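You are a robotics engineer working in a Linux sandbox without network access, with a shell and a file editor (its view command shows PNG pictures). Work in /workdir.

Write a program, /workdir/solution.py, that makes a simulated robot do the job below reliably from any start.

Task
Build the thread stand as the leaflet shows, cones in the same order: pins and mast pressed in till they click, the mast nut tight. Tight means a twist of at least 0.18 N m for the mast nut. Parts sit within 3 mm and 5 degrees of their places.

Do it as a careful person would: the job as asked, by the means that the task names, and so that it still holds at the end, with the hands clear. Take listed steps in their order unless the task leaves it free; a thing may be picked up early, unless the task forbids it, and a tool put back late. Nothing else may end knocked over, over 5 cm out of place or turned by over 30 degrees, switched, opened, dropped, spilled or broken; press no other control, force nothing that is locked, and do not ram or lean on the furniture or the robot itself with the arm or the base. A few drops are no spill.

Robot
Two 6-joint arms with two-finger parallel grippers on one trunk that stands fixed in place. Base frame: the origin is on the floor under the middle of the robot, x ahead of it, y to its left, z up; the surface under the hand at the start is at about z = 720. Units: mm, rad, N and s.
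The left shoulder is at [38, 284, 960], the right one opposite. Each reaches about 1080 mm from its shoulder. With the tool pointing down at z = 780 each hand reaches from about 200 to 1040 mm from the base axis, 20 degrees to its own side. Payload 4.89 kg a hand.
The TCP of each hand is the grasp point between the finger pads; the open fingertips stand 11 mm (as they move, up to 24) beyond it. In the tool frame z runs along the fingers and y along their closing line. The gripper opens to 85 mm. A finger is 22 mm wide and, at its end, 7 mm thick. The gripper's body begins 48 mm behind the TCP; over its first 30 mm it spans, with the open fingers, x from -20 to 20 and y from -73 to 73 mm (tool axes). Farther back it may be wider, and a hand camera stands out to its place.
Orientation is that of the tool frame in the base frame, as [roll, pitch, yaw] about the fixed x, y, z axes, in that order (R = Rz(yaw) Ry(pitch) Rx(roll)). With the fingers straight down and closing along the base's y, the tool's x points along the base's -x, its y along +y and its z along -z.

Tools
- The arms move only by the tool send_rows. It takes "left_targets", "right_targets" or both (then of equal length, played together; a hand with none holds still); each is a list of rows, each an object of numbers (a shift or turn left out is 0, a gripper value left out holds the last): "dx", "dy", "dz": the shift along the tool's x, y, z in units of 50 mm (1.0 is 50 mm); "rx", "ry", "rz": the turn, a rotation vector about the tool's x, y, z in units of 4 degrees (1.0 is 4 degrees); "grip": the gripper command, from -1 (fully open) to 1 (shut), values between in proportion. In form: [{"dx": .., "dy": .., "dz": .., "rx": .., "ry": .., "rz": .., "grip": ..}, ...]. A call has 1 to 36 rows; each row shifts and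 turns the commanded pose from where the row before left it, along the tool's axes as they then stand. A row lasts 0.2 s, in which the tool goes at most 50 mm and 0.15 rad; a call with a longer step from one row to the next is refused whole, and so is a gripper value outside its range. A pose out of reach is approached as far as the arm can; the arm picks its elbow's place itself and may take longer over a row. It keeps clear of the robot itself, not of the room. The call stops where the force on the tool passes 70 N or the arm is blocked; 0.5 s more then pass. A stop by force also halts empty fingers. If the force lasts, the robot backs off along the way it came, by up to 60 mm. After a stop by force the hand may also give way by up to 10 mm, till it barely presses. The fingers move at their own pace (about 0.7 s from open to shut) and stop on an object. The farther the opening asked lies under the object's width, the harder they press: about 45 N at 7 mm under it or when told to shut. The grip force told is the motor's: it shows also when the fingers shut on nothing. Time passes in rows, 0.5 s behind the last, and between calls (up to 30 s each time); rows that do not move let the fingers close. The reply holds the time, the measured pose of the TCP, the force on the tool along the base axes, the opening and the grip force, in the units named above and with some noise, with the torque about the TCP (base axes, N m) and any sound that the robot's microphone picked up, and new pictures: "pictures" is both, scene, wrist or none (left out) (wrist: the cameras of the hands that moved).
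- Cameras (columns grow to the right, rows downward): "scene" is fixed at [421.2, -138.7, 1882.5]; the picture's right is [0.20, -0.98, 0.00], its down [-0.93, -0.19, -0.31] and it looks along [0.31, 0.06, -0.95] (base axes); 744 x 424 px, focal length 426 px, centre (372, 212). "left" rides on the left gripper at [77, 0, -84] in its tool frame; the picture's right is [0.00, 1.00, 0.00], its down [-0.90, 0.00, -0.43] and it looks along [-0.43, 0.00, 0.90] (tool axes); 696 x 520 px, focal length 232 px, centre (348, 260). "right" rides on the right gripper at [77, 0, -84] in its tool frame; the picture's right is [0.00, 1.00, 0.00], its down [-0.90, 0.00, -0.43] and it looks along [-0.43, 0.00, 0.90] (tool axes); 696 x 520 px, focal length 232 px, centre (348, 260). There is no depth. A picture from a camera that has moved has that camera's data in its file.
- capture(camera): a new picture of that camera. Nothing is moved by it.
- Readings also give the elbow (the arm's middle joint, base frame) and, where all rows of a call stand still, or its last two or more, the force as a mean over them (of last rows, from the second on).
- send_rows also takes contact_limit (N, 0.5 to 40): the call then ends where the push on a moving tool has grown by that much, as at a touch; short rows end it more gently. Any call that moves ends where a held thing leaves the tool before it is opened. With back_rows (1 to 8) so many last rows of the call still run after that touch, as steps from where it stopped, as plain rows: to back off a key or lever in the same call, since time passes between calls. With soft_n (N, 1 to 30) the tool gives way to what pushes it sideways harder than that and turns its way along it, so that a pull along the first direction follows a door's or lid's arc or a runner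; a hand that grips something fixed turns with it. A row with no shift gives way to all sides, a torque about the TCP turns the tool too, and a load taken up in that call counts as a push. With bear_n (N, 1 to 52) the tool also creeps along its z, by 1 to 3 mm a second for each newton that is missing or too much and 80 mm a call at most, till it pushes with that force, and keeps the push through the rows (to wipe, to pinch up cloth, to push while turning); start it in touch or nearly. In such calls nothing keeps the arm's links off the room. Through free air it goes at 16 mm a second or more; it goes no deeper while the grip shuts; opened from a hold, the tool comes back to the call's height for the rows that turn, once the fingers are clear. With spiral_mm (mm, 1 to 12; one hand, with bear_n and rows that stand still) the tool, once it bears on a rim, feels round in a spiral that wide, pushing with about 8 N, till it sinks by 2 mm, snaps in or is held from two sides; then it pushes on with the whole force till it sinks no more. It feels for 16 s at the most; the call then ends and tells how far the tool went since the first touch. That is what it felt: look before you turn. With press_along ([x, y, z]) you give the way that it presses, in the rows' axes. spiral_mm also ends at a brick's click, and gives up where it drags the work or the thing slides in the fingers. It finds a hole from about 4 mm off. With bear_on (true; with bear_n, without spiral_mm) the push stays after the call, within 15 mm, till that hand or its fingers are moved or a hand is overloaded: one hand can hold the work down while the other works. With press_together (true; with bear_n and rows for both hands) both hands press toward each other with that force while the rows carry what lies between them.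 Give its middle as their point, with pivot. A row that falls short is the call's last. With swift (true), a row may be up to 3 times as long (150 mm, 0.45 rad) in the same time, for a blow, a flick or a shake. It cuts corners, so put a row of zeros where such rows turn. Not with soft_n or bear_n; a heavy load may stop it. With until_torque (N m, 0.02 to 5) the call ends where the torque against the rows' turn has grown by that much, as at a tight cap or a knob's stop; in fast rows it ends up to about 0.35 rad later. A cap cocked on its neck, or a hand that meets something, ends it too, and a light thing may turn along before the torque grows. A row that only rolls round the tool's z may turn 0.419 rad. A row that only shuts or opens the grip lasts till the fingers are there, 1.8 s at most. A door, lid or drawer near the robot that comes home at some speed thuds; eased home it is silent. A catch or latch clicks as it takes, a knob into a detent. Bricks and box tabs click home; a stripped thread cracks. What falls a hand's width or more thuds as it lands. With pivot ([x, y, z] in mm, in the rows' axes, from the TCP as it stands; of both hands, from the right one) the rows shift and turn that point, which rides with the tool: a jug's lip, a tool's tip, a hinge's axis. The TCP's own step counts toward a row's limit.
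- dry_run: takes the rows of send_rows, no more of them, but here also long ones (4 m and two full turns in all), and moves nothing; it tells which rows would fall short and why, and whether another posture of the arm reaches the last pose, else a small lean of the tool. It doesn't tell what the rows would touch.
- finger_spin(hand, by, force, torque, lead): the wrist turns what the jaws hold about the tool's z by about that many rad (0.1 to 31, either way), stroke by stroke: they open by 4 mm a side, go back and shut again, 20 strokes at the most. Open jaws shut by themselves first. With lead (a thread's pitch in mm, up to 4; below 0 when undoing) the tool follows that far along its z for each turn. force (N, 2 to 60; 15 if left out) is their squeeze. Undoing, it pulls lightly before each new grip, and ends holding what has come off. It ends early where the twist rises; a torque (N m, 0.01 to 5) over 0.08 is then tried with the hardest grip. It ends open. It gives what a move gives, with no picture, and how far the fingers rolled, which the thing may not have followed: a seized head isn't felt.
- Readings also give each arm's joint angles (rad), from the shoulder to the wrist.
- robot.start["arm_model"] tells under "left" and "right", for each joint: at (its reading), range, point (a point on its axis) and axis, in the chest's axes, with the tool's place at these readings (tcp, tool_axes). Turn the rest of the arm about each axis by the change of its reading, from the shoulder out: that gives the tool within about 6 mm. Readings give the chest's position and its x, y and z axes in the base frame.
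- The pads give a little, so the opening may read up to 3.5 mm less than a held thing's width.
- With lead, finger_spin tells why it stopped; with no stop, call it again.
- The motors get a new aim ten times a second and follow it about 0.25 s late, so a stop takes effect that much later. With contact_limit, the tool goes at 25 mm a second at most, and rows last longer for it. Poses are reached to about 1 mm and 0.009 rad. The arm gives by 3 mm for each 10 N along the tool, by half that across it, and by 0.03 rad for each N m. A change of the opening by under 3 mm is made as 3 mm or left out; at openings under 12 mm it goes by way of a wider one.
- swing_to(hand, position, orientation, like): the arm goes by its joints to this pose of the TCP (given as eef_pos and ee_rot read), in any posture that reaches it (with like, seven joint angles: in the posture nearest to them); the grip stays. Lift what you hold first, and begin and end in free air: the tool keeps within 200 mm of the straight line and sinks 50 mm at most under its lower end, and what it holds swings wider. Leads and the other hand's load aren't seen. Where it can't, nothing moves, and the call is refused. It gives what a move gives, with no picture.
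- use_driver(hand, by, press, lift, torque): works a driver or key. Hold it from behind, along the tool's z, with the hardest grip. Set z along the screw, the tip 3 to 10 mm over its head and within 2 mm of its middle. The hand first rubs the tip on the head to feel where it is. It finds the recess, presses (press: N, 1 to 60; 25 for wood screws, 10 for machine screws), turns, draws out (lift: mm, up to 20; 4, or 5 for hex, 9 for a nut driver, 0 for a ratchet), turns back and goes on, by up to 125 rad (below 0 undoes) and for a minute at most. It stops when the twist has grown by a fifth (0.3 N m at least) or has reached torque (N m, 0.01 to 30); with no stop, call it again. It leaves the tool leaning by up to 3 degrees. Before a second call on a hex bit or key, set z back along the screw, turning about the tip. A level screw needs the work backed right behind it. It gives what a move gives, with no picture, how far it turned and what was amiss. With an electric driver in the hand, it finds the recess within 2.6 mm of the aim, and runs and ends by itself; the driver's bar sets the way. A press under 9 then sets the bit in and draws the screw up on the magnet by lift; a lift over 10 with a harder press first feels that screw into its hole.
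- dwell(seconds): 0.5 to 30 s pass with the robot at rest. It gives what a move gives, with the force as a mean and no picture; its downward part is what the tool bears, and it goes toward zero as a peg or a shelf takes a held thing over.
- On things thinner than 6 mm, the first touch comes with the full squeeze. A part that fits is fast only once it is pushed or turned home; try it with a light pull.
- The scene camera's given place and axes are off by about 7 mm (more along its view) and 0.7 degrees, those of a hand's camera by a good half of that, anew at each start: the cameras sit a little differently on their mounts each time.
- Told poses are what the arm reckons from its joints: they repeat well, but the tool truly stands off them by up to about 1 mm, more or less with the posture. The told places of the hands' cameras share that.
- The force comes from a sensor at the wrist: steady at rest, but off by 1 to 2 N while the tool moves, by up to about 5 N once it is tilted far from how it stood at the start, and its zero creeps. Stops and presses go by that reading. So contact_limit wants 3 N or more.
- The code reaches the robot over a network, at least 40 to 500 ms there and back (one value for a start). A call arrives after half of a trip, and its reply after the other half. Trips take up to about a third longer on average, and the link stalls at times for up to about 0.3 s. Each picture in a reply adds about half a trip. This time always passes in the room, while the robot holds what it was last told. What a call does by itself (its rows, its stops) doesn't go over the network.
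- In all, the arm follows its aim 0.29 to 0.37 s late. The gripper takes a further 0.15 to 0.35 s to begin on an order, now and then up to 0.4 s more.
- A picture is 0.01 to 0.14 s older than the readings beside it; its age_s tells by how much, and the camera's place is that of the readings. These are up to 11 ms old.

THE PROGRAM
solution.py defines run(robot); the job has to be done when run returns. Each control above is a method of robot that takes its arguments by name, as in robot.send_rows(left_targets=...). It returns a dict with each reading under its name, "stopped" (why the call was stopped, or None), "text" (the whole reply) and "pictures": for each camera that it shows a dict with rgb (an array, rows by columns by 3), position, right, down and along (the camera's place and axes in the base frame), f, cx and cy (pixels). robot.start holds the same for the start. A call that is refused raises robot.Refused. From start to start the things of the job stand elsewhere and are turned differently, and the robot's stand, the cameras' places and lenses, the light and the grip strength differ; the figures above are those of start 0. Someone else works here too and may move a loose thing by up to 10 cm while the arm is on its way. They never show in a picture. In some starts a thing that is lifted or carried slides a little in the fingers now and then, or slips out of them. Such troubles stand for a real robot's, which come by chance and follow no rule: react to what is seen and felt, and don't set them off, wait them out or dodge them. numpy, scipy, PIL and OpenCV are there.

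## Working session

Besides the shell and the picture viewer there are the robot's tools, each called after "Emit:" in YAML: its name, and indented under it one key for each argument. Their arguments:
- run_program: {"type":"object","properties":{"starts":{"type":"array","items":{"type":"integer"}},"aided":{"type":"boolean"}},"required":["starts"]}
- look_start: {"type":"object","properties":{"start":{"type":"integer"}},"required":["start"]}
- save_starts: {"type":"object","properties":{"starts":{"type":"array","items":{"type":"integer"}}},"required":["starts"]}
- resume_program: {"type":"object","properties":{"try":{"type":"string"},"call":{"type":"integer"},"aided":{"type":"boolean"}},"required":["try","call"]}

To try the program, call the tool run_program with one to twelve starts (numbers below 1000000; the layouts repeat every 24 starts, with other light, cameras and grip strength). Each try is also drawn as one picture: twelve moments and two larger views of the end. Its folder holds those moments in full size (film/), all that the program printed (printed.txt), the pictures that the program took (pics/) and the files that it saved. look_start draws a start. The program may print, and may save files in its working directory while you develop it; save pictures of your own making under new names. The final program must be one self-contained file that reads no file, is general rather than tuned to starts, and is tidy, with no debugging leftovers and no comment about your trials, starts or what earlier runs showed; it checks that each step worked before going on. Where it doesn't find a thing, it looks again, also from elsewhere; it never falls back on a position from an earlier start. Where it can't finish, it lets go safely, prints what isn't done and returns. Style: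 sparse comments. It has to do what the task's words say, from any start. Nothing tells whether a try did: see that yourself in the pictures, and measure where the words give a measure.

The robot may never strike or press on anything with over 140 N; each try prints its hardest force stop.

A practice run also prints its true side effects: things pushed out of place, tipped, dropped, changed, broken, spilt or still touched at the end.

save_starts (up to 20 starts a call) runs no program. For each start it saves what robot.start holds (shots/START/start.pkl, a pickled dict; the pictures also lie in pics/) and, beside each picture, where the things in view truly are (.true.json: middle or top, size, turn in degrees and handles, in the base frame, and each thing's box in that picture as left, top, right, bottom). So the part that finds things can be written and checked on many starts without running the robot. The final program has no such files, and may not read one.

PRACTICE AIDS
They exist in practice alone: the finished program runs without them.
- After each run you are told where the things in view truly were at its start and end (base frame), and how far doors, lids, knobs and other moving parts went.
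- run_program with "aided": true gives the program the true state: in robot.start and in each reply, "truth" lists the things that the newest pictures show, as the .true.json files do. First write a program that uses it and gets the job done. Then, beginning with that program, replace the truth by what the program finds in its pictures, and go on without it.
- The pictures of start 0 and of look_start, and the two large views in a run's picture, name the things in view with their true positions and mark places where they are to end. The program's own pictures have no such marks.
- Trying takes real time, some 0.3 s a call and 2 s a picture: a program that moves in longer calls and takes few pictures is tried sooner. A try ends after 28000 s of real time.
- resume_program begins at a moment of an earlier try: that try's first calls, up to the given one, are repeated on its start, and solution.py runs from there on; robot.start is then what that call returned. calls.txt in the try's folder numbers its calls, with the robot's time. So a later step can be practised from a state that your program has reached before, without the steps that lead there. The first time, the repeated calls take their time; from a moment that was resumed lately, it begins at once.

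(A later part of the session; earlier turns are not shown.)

View /workdir/v/scenes1.png

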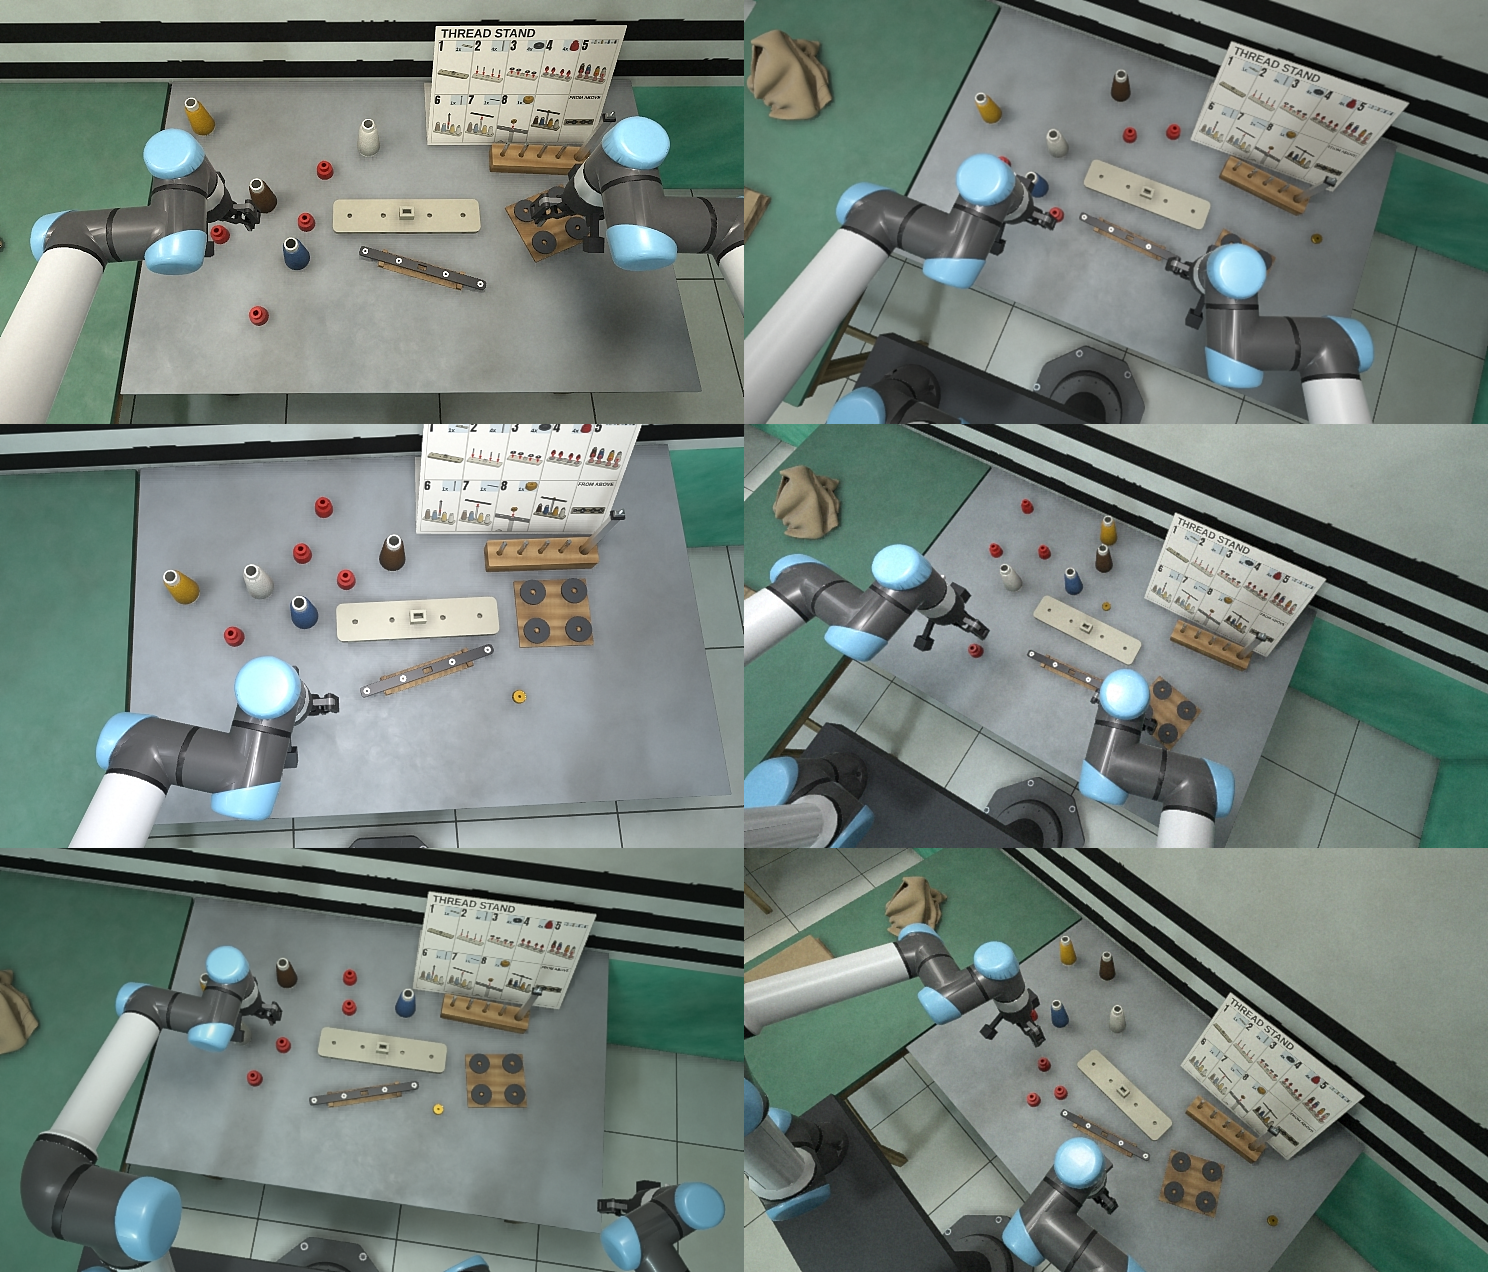

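View /workdir/v/scenes2.png

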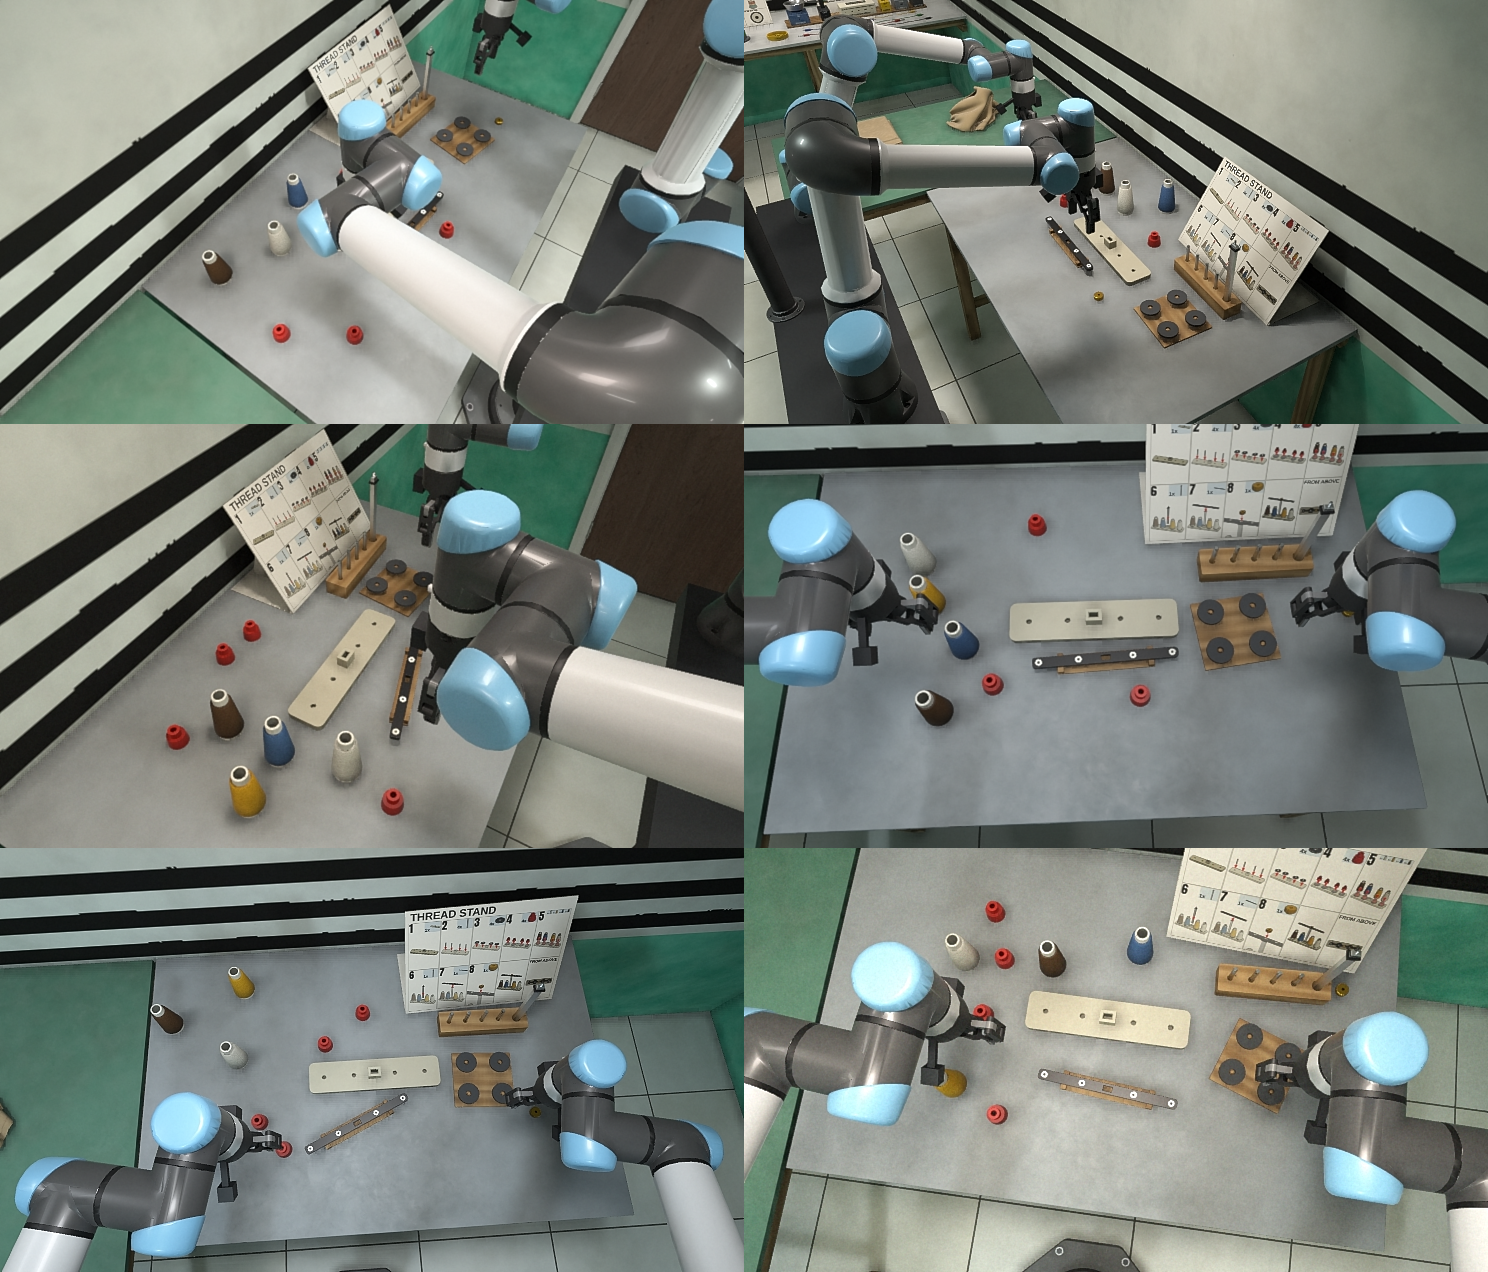

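View /workdir/v/scenes3.png

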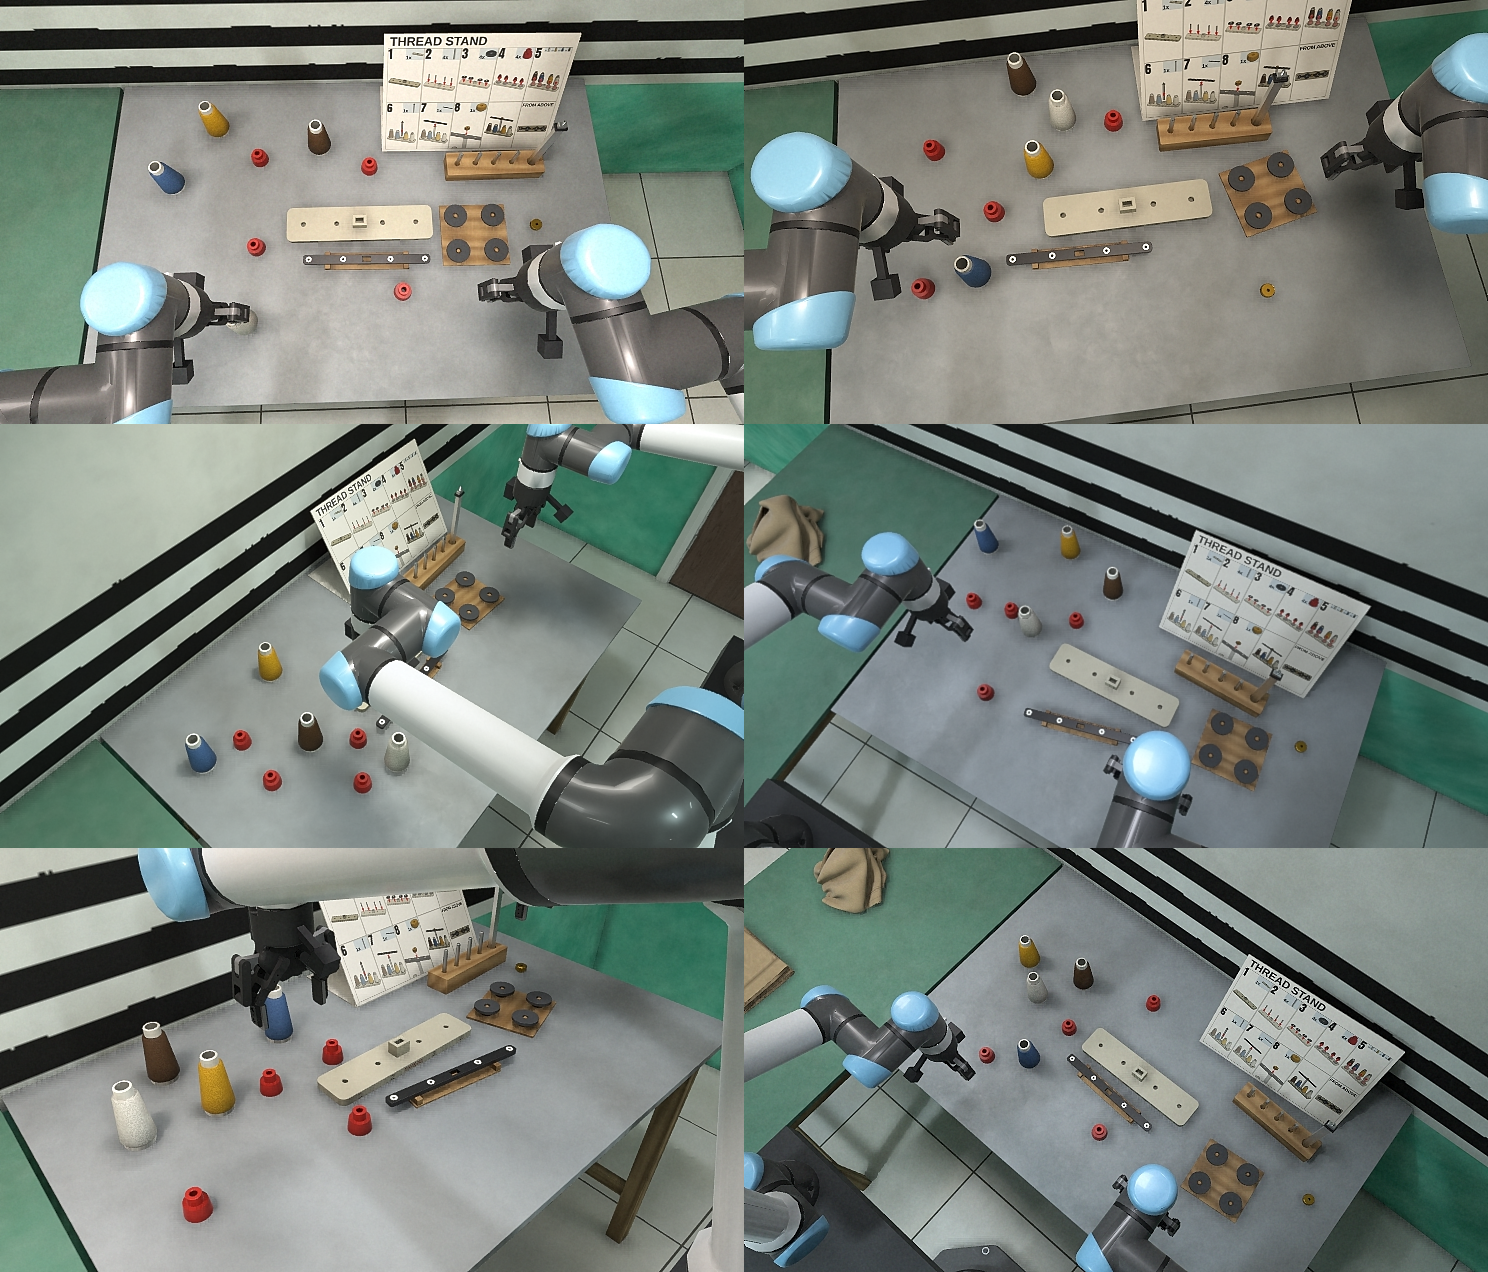

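```bash
cd /workdir; cat > rect.py <<'E'
import pickle, json, numpy as np, cv2
def proj(p,P):
    d=np.asarray(P,float)-p['position']
    z=d@p['along']
    return np.stack([p['cx']+p['f']*(d@p['right'])/z,p['cy']+p['f']*(d@p['down'])/z],-1)
if __name__=='__main__':
    out=[]
    for s in range(24):
        st=pickle.load(open(f'shots/{s}/start.pkl','rb'))
        p=st['pictures']['scene']
        T=json.load(open(f'shots/{s}/pics/000_scene.true.json'))['things']
        pins=np.mean([t['centre'] for t in T if t['name']=='spool pin'],0)
        u,v=np.meshgrid(np.linspace(290,-230,390),np.linspace(400,-40,330))
        P=np.stack([pins[0]+70+v*0.5,pins[1]+u,720+v*0.866],-1)
        q=proj(p,P).astype(np.float32)
        im=cv2.remap(p['rgb'],q[...,0],q[...,1],cv2.INTER_CUBIC)
        cv2.putText(im,str(s),(5,20),0,0.7,(255,0,0),2)
        out.append(im)
        print(s,np.round(p['position']),p['f'],p['rgb'].shape,st['pictures']['left']['f'],st['pictures']['right']['f'],st['left_eef_pos'],st['right_eef_pos'])
    for g in range(2):
        W=np.vstack([np.hstack(out[g*12+r*4:g*12+r*4+4]) for r in range(3)])
        cv2.imwrite(f'v/leaf{g}.png',W[...,::-1])
E
python3 rect.py
```

```text
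0 [ 421. -139. 1882.] 426.3 (424, 744, 3) 231.6 231.6 [569.5, 203.5, 1017.5] [603.4, -386.6, 1002.3]
1 [ 460. -301. 1780.] 382.7 (424, 744, 3) 231.6 231.6 [559.4, 218.8, 1065.5] [561.4, -222.0, 989.4]
2 [ 586. -587. 1638.] 348.5 (424, 744, 3) 231.6 231.6 [615.2, 340.1, 1003.4] [668.3, -266.1, 979.8]
3 [  71. -898. 2332.] 582.5 (424, 744, 3) 231.6 231.6 [522.9, 201.7, 1018.1] [722.8, -354.9, 964.3]
4 [ 553. -166. 1827.] 410.2 (424, 744, 3) 231.6 231.6 [723.0, 344.3, 1006.7] [543.2, -253.3, 989.4]
5 [ 485.  174. 1851.] 489.8 (424, 744, 3) 231.6 231.6 [542.7, 282.9, 1003.3] [686.5, -313.5, 998.5]
6 [ 291.   49. 1893.] 521.5 (424, 744, 3) 231.6 231.6 [636.8, 329.7, 969.7] [629.0, -299.4, 1006.8]
7 [ 456.   48. 1863.] 422.2 (424, 744, 3) 231.6 231.6 [542.7, 284.5, 1004.3] [552.1, -95.0, 999.6]
8 [ 431.   38. 1965.] 582.5 (424, 744, 3) 231.6 231.6 [538.3, 155.9, 977.2] [364.2, -644.4, 1049.8]
9 [ 452. -205. 1846.] 384.3 (424, 744, 3) 231.6 231.6 [542.4, 245.7, 1036.0] [535.5, -166.3, 1005.3]
10 [ 250.  -90. 2256.] 582.5 (424, 744, 3) 231.6 231.6 [705.6, 231.2, 967.2] [381.9, -634.0, 1009.5]
11 [ 483. -320. 1934.] 410.6 (424, 744, 3) 231.6 231.6 [659.6, 184.9, 1029.3] [521.8, -204.1, 1020.9]
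12 [ 348.  515. 1696.] 404.9 (424, 744, 3) 231.6 231.6 [625.9, 130.4, 974.6] [626.0, -470.4, 1013.0]
13 [  100. -1349.  1874.] 582.5 (424, 744, 3) 231.6 231.6 [725.2, 293.0, 962.4] [597.0, -341.0, 1047.1]
14 [ 421.  633. 1599.] 502.9 (424, 744, 3) 231.6 231.6 [518.9, 212.1, 1033.2] [704.3, -205.5, 982.5]
15 [ 323.  -51. 1850.] 582.5 (424, 744, 3) 231.6 231.6 [674.7, 268.1, 1023.3] [670.6, -407.0, 1013.8]
16 [ 475.  -53. 1886.] 449.6 (424, 744, 3) 231.6 231.6 [583.4, 173.4, 1063.9] [651.3, -410.1, 962.2]
17 [ 526.  -32. 1854.] 543.1 (424, 744, 3) 231.6 231.6 [671.3, 228.3, 1031.8] [662.4, -295.6, 1042.8]
18 [ 495.   61. 1805.] 458.1 (424, 744, 3) 231.6 231.6 [559.6, 315.6, 1029.9] [579.0, -182.3, 1065.6]
19 [ 429.  -29. 1783.] 522.2 (424, 744, 3) 231.6 231.6 [640.3, 240.0, 1058.1] [674.9, -427.7, 1029.8]
20 [ 268.  734. 1962.] 582.5 (424, 744, 3) 231.6 231.6 [681.9, 243.8, 1032.0] [661.8, -249.1, 1057.8]
21 [ 421. -218. 1885.] 460.7 (424, 744, 3) 231.6 231.6 [624.9, 307.5, 980.4] [514.9, -221.5, 1069.3]
22 [ 109.  657. 1390.] 572.8 (424, 744, 3) 231.6 231.6 [658.6, 309.0, 999.6] [696.0, -290.8, 963.0]
23 [ 416. -303. 2221.] 582.5 (424, 744, 3) 231.6 231.6 [531.4, 275.0, 963.2] [549.9, -268.0, 1039.9]
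```

View /workdir/v/leaf0.png

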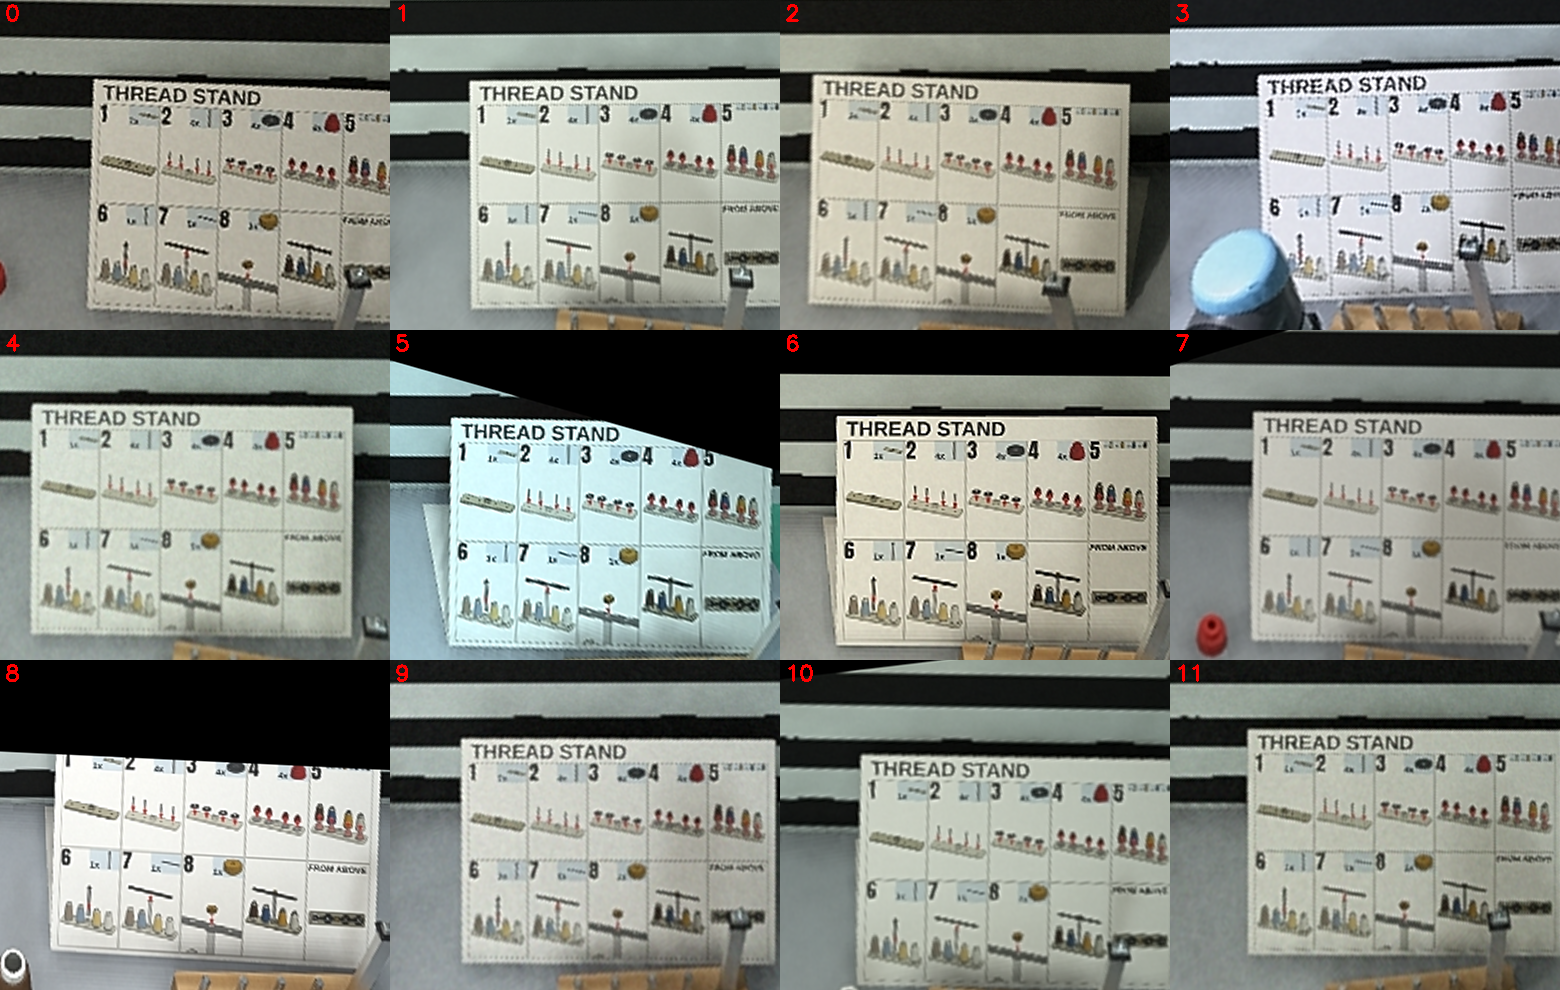

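View /workdir/v/leaf1.png

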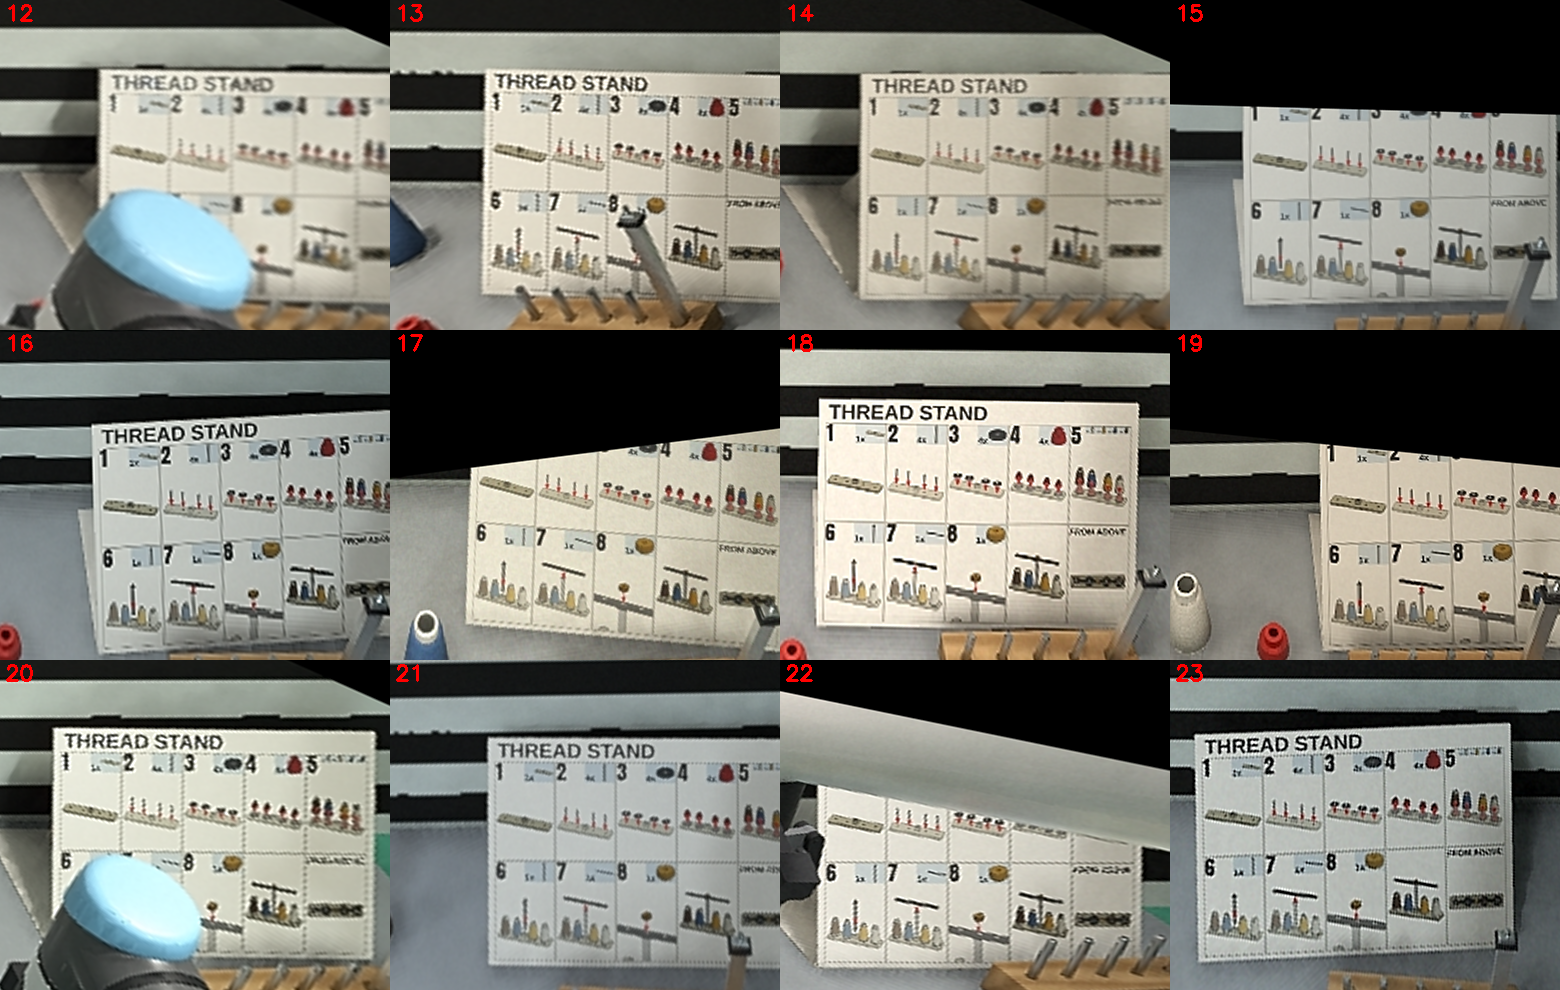

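```bash
cd /workdir; cat > lib0.py <<'E'
import numpy as np, pickle, os
from scipy.spatial.transform import Rotation as Rot
def Rdown(yaw=0,pitch=0):
    return Rot.from_euler('z',yaw).as_matrix()@Rot.from_euler('y',-pitch).as_matrix()@np.diag([-1.,1,-1])
class B:
    def __init__(s,robot):
        s.r=robot; s.last=robot.start; s.n=0
    def pose(s,h):
        return np.array(s.last[h+'_eef_pos'],float),Rot.from_euler('xyz',s.last[h+'_ee_rot']).as_matrix()
    def rows(s,h,p,R=None,grip=None,step=45,n=None):
        p0,R0=s.pose(h)
        if R is None: R=R0
        rv=Rot.from_matrix(R0.T@R).as_rotvec()
        d=np.asarray(p,float)-p0
        n=n or max(1,int(np.ceil(max(np.linalg.norm(d)/step,np.linalg.norm(rv)/0.14))))
        out=[]
        for i in range(n):
            Ri=R0@Rot.from_rotvec(rv*i/n).as_matrix()
            t=Ri.T@d/n/50; r=np.degrees(rv/n)/4
            row=dict(dx=t[0],dy=t[1],dz=t[2],rx=r[0],ry=r[1],rz=r[2])
            if grip is not None: row['grip']=grip
            out.append({k:float(v) for k,v in row.items()})
        return out
    def send(s,h,rows,**kw):
        s.last=s.r.send_rows(**{h+'_targets':rows},**kw)
        L=s.last
        print(h,len(rows),kw,'t',L['clock'],L[h+'_eef_pos'],L[h+'_ee_rot'],'F',L[h+'_ft_force'],'T',L[h+'_wrist_torque'],'w',L[h+'_grip_width'],L[h+'_gripper_force'],L['stopped'],{k:v for k,v in L.items() if k not in s.r.start and k!='truth'})
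        return L
    def go(s,h,p,R=None,grip=None,step=45,n=None,**kw):
        return s.send(h,s.rows(h,p,R,grip,step,n),**kw)
    def shot(s,h,name):
        L=s.r.capture(camera=h)
        pickle.dump(L,open(name+'.pkl','wb'))
        return L
E
cat > solution.py <<'E'
import sys, os
sys.path.insert(0,'/workdir')
from lib0 import *
def run(robot):
    print(os.getcwd(), [a for a in dir(robot) if not a.startswith('_')])
    print(robot.start.get('truth'))
    b=B(robot); h='right'
    b.go('left',[570,350,1050],Rdown())
    L=b.go(h,[760,-350,1050],Rdown()); print(L['text']); b.shot(h,'a0')
    b.go(h,[800,-330,1050],Rdown(0,0.5)); L=b.shot(h,'a1'); print(L['text'], L.keys())
    b.go(h,[930,-290,1000],Rdown(0,0.5)); b.shot(h,'a2')
    b.go(h,[950,-290,900],Rdown(0,0.5)); b.shot(h,'a3')
    b.go(h,[800,-330,850],Rdown(0,0.5)); b.shot(h,'a4')
    b.go(h,[860,-430,1050],Rdown(0,0.0)); b.shot(h,'a5')
    b.go(h,[760,-390,830],Rdown(0,0.0)); b.shot(h,'a6')
    b.go(h,[700,-390,780],Rdown(0,0.6)); b.shot(h,'a7')
    b.go(h,[800,-80,900],Rdown(0,0.0)); b.shot(h,'a8')
    b.go(h,[830,-80,800],Rdown(0,0.0)); b.shot(h,'a9')
    b.go(h,[720,-90,800],Rdown(0,0.0)); b.shot(h,'a10')
    b.go(h,[630,-100,810],Rdown(0,0.0)); b.shot(h,'a11')
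    b.go(h,[600,-100,1000],Rdown(0,0.0))
    b.go(h,[500,-400,1000],Rdown(0,0.0)); b.shot('scene','a12')
    h='left'
    b.go(h,[840,183,900],Rdown(0,0.0)); b.shot(h,'a13')
    b.go(h,[750,183,830],Rdown(0,0.6)); b.shot(h,'a14')
E
```

```text
(no output)
```

Emit:
run_program:
  starts: [0]
  aided: true

```text
start 0: the program ran to its end; ended at 40 s after 32 calls; force stops 0; side effects: none; picture: runs/004_start0/film.png
truly, at the start (base frame, mm): felt pad middle [677.0, -364.0, 741.0], turned 15.0 degrees; cone holder middle [655.0, 275.0, 740.0], turned -60.0 degrees; brown thread cone middle [821.0, 183.0, 778.0], turned -34.0 degrees; felt pad middle [701.0, -450.0, 741.0], turned 15.0 degrees; cone holder middle [605.0, -104.0, 740.0], turned 53.0 degrees; blue thread cone middle [769.0, 436.0, 778.0], turned -121.0 degrees; felt pad middle [760.0, -341.0, 741.0], turned 15.0 degrees; cone holder middle [1036.0, -1.0, 740.0], turned -32.0 degrees; yellow thread cone middle [1042.0, 328.0, 778.0], turned -151.0 degrees; felt pad middle [783.0, -428.0, 741.0], turned 15.0 degrees; cone holder middle [904.0, -104.0, 740.0], turned 177.0 degrees; white thread cone middle [1012.0, 174.0, 778.0], turned 77.0 degrees; thread guide middle [681.0, -98.0, 743.0], turned -94.0 degrees; spool pin middle [926.0, -250.0, 771.0], turned 2.0 degrees; spool pin middle [927.0, -295.0, 771.0], turned 2.0 degrees; spool pin middle [928.0, -340.0, 771.0], turned 2.0 degrees
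truly, at the end (base frame, mm): felt pad middle [677.0, -364.0, 741.0], turned 15.0 degrees; cone holder middle [655.0, 275.0, 740.0], turned -60.0 degrees; brown thread cone middle [821.0, 183.0, 778.0], turned -34.0 degrees; felt pad middle [701.0, -450.0, 741.0], turned 15.0 degrees; cone holder middle [605.0, -104.0, 740.0], turned 53.0 degrees; blue thread cone middle [769.0, 436.0, 778.0], turned -121.0 degrees; felt pad middle [760.0, -341.0, 741.0], turned 15.0 degrees; cone holder middle [1036.0, -1.0, 740.0], turned -32.0 degrees; yellow thread cone middle [1042.0, 328.0, 778.0], turned -151.0 degrees; felt pad middle [783.0, -428.0, 741.0], turned 15.0 degrees; cone holder middle [904.0, -104.0, 740.0], turned 177.0 degrees; white thread cone middle [1012.0, 174.0, 778.0], turned 77.0 degrees; thread guide middle [681.0, -98.0, 743.0], turned -94.0 degrees; spool pin middle [926.0, -250.0, 771.0], turned 2.0 degrees; spool pin middle [927.0, -295.0, 771.0], turned 2.0 degrees; spool pin middle [928.0, -340.0, 771.0], turned 2.0 degrees
ow a turn about the tool's z of": [2.967, -2.967]}
right 3 {} t 9.7 [950.4, -290.2, 899.4] [-3.141, 0.502, 3.14] F [-0.7, 1.4, 0.8] T [-0.08, -0.09, -0.06] w 85.1 0.1 None {"right joints allow a turn about the tool's z of": [2.967, -2.967]}
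right 4 {} t 11.8 [800.9, -330.1, 849.9] [3.135, 0.504, 3.137] F [-0.3, 2.0, 0.5] T [-0.18, -0.04, -0.12] w 85.1 0.1 None {"right joints allow a turn about the tool's z of": [2.967, -2.967]}
right 6 {} t 14.4 [859.6, -429.3, 1050.1] [3.142, 0.0, -3.141] F [0.2, 0.5, -0.1] T [-0.06, 0.03, 0.0] w 85.1 0.1 None {"right joints allow a turn about the tool's z of": [3.142, -2.793]}
right 6 {} t 16.9 [759.9, -390.3, 830.3] [3.142, 0.0, -3.141] F [-0.1, 0.2, 0.6] T [-0.02, -0.04, 0.02] w 85.1 0.0 None {"right joints allow a turn about the tool's z of": [3.142, -2.793]}
right 5 {} t 19.2 [699.8, -389.9, 780.1] [-3.14, 0.601, 3.142] F [-0.3, 1.6, 0.7] T [-0.11, -0.03, -0.1] w 85.1 0.1 None {"right joints allow a turn about the tool's z of": [3.142, -2.793]}
right 8 {} t 22.3 [800.2, -79.7, 899.4] [-3.14, -0.002, 3.138] F [0.3, 0.2, 0.2] T [-0.01, 0.02, 0.02] w 85.1 0.0 None {"right joints allow a turn about the tool's z of": [2.793, -3.316]}
right 3 {} t 24.2 [830.8, -79.6, 800.3] [-3.14, 0.0, -3.138] F [0.6, 0.8, 0.1] T [-0.12, 0.08, 0.01] w 85.1 0.2 None {"right joints allow a turn about the tool's z of": [2.793, -3.316]}
right 3 {} t 26.2 [719.7, -90.1, 799.5] [3.141, 0.005, -3.138] F [-0.2, 0.6, 0.7] T [-0.06, -0.04, -0.01] w 85.1 0.0 None {"right joints allow a turn about the tool's z of": [2.793, -3.316]}
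right 3 {} t 28.1 [630.8, -99.9, 811.3] [3.136, -0.003, 3.138] F [-0.1, 0.2, 0.2] T [-0.02, -0.02, 0.01] w 85.1 0.1 None {"right joints allow a turn about the tool's z of": [2.618, -3.316]}
right 5 {} t 30.4 [599.6, -99.4, 999.3] [-3.138, -0.003, 3.138] F [0.1, 0.2, 0.0] T [-0.03, -0.01, 0.03] w 85.1 0.0 None {"right joints allow a turn about the tool's z of": [2.618, -3.316]}
right 8 {} t 33.0 [501.1, -400.3, 1000.0] [3.133, 0.003, -3.136] F [-0.2, 0.2, 0.0] T [-0.03, 0.0, 0.0] w 85.1 0.1 None {"right joints allow a turn about the tool's z of": [3.316, -2.793]}
left 8 {} t 36.9 [840.1, 184.1, 900.9] [3.142, 0.0, 3.141] F [0.0, 0.1, 0.7] T [-0.01, 0.0, 0.01] w 85.1 0.2 None {"left joints allow a turn about the tool's z of": [3.142, -2.793]}
left 5 {} t 39.4 [749.8, 183.4, 829.4] [3.137, 0.6, 3.138] F [0.9, -1.6, -1.7] T [0.19, -0.03, 0.15] w 85.1 0.0 None {"left joints allow a turn about the tool's z of": [3.142, -2.793]}
```

```bash
cd /workdir; ls runs/004_start0 runs/004_start0/pics; head -c 6000 runs/004_start0/printed.txt | cut -c1-700; cat runs/004_start0/calls.txt | head
```

```text
runs/004_start0:
a0.pkl
a1.pkl
a10.pkl
a11.pkl
a12.pkl
a13.pkl
a14.pkl
a2.pkl
a3.pkl
a4.pkl
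a5.pkl
a6.pkl
a7.pkl
a8.pkl
a9.pkl
calls.txt
film
film.png
pics
printed.txt
solution.py

runs/004_start0/pics:
000_left.json
000_left.png
000_right.json
000_right.png
000_scene.json
000_scene.png
003_right.json
003_right.png
006_right.json
006_right.png
008_right.json
008_right.png
010_right.json
010_right.png
013_right.json
013_right.png
015_right.json
015_right.png
018_right.json
018_right.png
020_right.json
020_right.png
023_right.json
023_right.png
025_right.json
025_right.png
027_right.json
027_right.png
030_right.json
030_right.png
033_scene.json
033_scene.png
035_left.json
035_left.png
038_left.json
038_left.png
/workdir/runs/004_start0 ['Refused', 'start']
[{'name': 'felt pad', 'centre': [677.0, -364.0, 741.0], 'size': [56.0, 56.0, 7.0], 'yaw': 15.0, 'tilt': 0, 'foot_top_z': [738.0, 745.0]}, {'name': 'cone holder', 'centre': [655.0, 275.0, 740.0], 'size': [42.0, 42.0, 40.0], 'yaw': -60.0, 'tilt': 0, 'foot_top_z': [720.0, 760.0]}, {'name': 'brown thread cone', 'centre': [821.0, 183.0, 778.0], 'size': [59.0, 59.0, 116.0], 'yaw': -34.0, 'tilt': 0, 'foot_top_z': [720.0, 836.0]}, {'name': 'felt pad', 'centre': [701.0, -450.0, 741.0], 'size': [56.0, 56.0, 7.0], 'yaw': 15.0, 'tilt': 0, 'foot_top_z': [738.0, 745.0]}, {'name': 'cone holder', 'centre': [605.0, -104.0, 740.0], 'size': [42.0, 42.0, 40.0], 'yaw': 53.0, 'tilt': 0, 'foot_top_z': [720.0, 760.
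left 4 {} t 1.7 [569.7, 350.8, 1049.5] [-3.138, 0.002, 3.141] F [0.0, -0.4, 0.5] T [0.07, -0.01, 0.0] w 85.1 0.0 None {"left joints allow a turn about the tool's z of": [2.793, -3.142]}
right 4 {} t 3.4 [760.0, -349.8, 1049.4] [-3.14, -0.002, 3.14] F [0.2, 0.2, 0.1] T [-0.04, 0.01, 0.0] w 85.1 0.1 None {"right joints allow a turn about the tool's z of": [3.142, -2.967]}
clock: 3.4
left_eef_pos: [569.5, 350.0, 1049.6]
left_ee_rot: [3.142, 0.0, 3.141]
left_ft_force: [0.3, -0.4, -0.3]
left_wrist_torque: [0.05, 0.03, 0.01]
left_grip_width: 85.1
left_gripper_force: 0.0
left_joint angles: [-0.127, 0.037, 0.0, 1.773, 1.812, 1.571, -0.127]
left_elbow: [76.0, 415.2, 1385.0]
right_eef_pos: [760.0, -349.8, 1049.4]
right_ee_rot: [-3.14, -0.002, 3.14]
right_ft_force: [0.2, 0.2, 0.1]
right_wrist_torque: [-0.04, 0.01, 0.0]
right_grip_width: 85.1
right_gripper_force: 0.1
right_joint angles: [-0.091, 0.494, 0.0, 1.185, 1.677, 1.573, -0.091]
right_elbow: [261.0, -431.0, 1334.0]
right joints allow a turn about the tool's z of: [3.142, -2.967]
chest position: [0.1, 0.1, 960.1]
chest axes: [[1.0, 0.0001, -0.0001], [-0.0001, 1.0, 0.0], [0.0001, 0.0, 1.0]]
right 4 {} t 5.6 [800.0, -329.9, 1050.9] [-3.14, 0.499, 3.14] F [-0.6, 1.4, 1.0] T [-0.09, -0.07, -0.1] w 85.1 0.1 None {"right joints allow a turn about the tool's z of": [2.967, -2.967]}
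taken dict_keys(['stopped', 'text', 'taken', 'truth', 'pictures'])
right 4 {} t 7.7 [929.3, -289.0, 1000.5] [-3.14, 0.499, -3.133] F [-0.4, 2.2, 1.0] T [-0.19, -0.02, -0.15] w 85.1 0.1 None {"right joints allow a turn about the tool's z of": [2.967, -2.967]}
right 3 {} t 9.7 [950.4, -290.2, 899.4] [-3.141, 0.502, 3.14] F [-0.7, 1.4, 0.8] T [-0.08, -0.09, -0.06] w 85.1 0.1 None {"right joints allow a turn about the tool's z of": [2.967, -2.967]}
right 4 {} t 11.8 [800.9, -330.1, 849.9] [3.135, 0.504, 3.137] F [-0.3, 2.0, 0.5] T [-0.18, -0.04, -0.12] w 85.1 0.1 None {"right joints allow a turn about the tool's z of": [2.967, -2.967]}
right 6 {} t 14.4 [859.6, -429.3, 1050.1] [3.142, 0.0, -3.141] F [0.2, 0.5, -0.1] T [-0.06, 0.03, 0.0] w 85.1 0.1 None {"right joints allow a turn about the tool's z of": [3.142, -2.793]}
right 6 {} t 16.9 [759.9, -390.3, 830.3] [3.142, 0.0, -3.141] F [-0.1, 0.2, 0.6] T [-0.02, -0.04, 0.02] w 85.1 0.0 None {"right joints allow a turn about the tool's z of": [3.142, -2.793]}
right 5 {} t 19.2 [699.8, -389.9, 780.1] [-3.14, 0.601, 3.142] F [-0.3, 1.6, 0.7] T [-0.11, -0.03, -0.1] w 85.1 0.1 None {"right joints allow a turn about the tool's z of": [3.142, -2.793]}
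right 8 {} t 22.3 [800.2, -79.7, 899.4] [-3.14, -0.002, 3.138] F [0.3, 0.2, 0.2] T [-0.01, 0.02, 0.02] w 85.1 0.0 None {"right joints allow a turn about the tool's z of": [2.793, -3.316]}
right 3 {} t 24.2 [830.8, -79.6, 800.3] [-3.14, 0.0, -3.138] F [0.6, 0.8, 0.1] T [-0.12, 0.08, 0.01] w 85.1 0.2 None {"right joints allow a turn about the tool's z of": [2.793, -3.316]}
right 3 {} t 26.2 [719.7, -90.1, 799.5] [3.141, 0.005, -3.138] F [-0.2, 0.6, 0.7] T [-0.06, -0.04, -0.01] w 85.1 0.0 None {"right joints allow a turn about the tool's z of": [2.793, -3.316]}
right 3 {} t 28.1 [630.8, -99.9, 811.3] [3.136, -0.003, 3.138] F [-0.1, 0.2, 0.2] T [-0.02, -0.02, 0.01] w 85.1 0.1 None {"right joints allow a turn about the tool's z of": [2.618, -3.316]}
right 5 {} t 30.4 [599.6, -99.4, 999.3] [-3.138, -0.003, 3.138] F [0.1, 0.2, 0.0] T [-0.03, -0.01, 0.03] w 85.1 0.0 None {"right joints allow a turn about the tool's z of": [2.618, -3.316]}
right 8 {} t 33.0 [501.1, -400.3, 1000.0] [3.133, 0.003, -3.136] F [-0.2, 0.2, 0.0] T [-0.03, 0.0, 0.0] w 85.1 0.1 None {"right joints allow a turn about the tool's z of": [3.316, -2.793]}
left 8
1 1.7 s send_rows
2 3.4 s send_rows
3 3.7 s capture
4 5.6 s send_rows
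5 5.9 s capture
6 7.7 s send_rows
7 8.0 s capture
8 9.7 s send_rows
9 9.9 s capture
10 11.8 s send_rows
```

View /workdir/runs/004_start0/film.png

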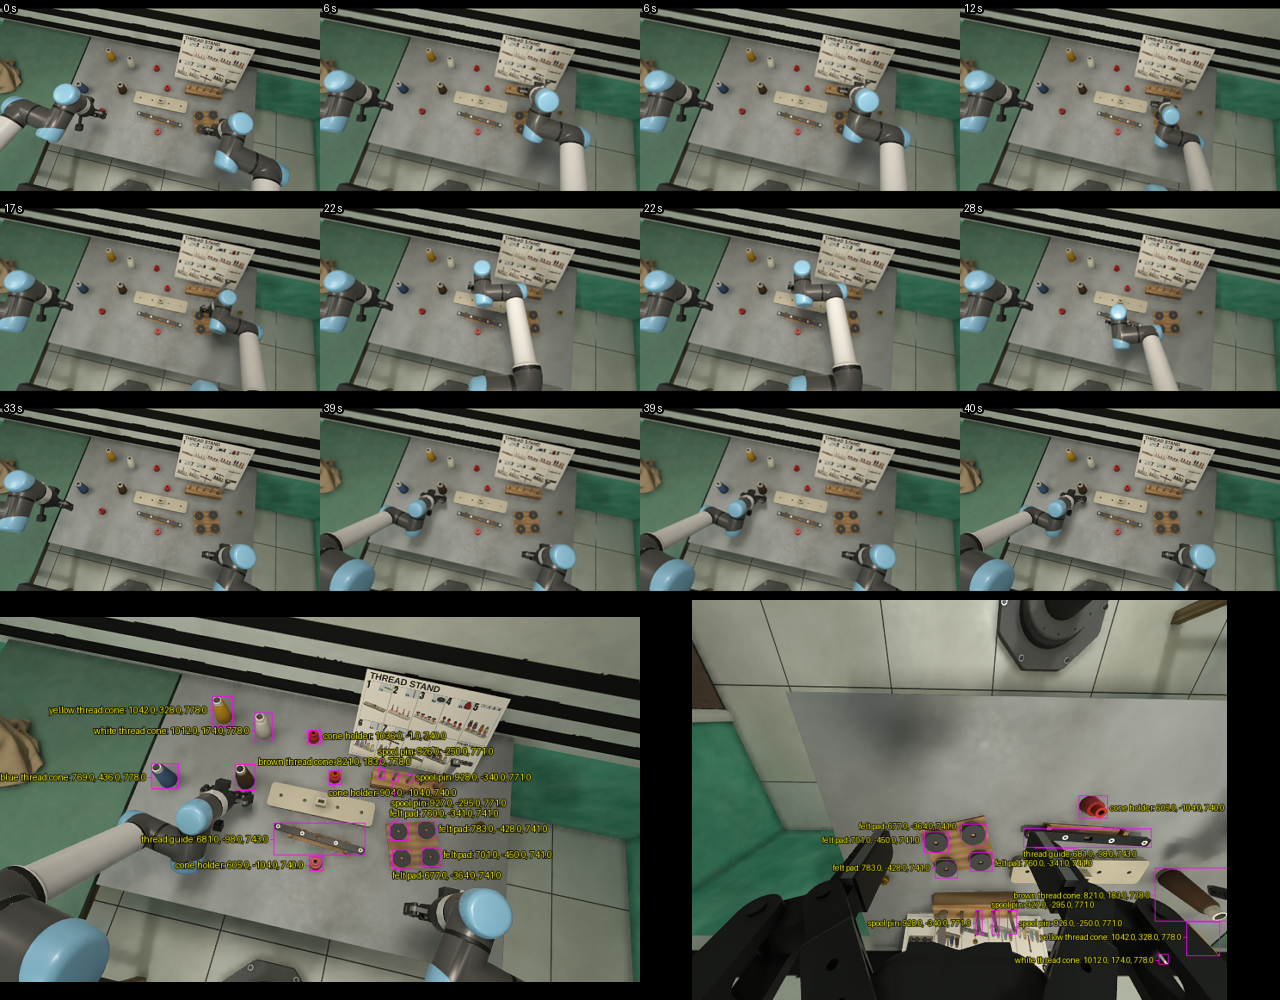

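```bash
cd /workdir; cat > mont.py <<'E'
import sys, cv2, numpy as np
def mont(ims,cols,out,scale=1,rot=False):
    ims=[cv2.imread(i) if isinstance(i,str) else i for i in ims]
    if rot: ims=[i[::-1,::-1] for i in ims]
    H=max(i.shape[0] for i in ims);W=max(i.shape[1] for i in ims)
    rows=(len(ims)+cols-1)//cols
    M=np.zeros((rows*H,cols*W,3),np.uint8)
    for k,i in enumerate(ims):
        M[k//cols*H:k//cols*H+i.shape[0],k%cols*W:k%cols*W+i.shape[1]]=i
    if scale!=1: M=cv2.resize(M,None,fx=scale,fy=scale,interpolation=cv2.INTER_CUBIC if scale>1 else cv2.INTER_AREA)
    cv2.imwrite(out,M)
if __name__=='__main__':
    mont(sys.argv[4:],int(sys.argv[2]),sys.argv[1],float(sys.argv[3]),True)
E
cd runs/004_start0/pics; python3 /workdir/mont.py /workdir/v/a.png 2 1 003_right.png 006_right.png 008_right.png 010_right.png 013_right.png 015_right.png;  python3 /workdir/mont.py /workdir/v/b.png 2 1 018_right.png 020_right.png 023_right.png 025_right.png 027_right.png 030_right.png
```

```text
(no output)
```

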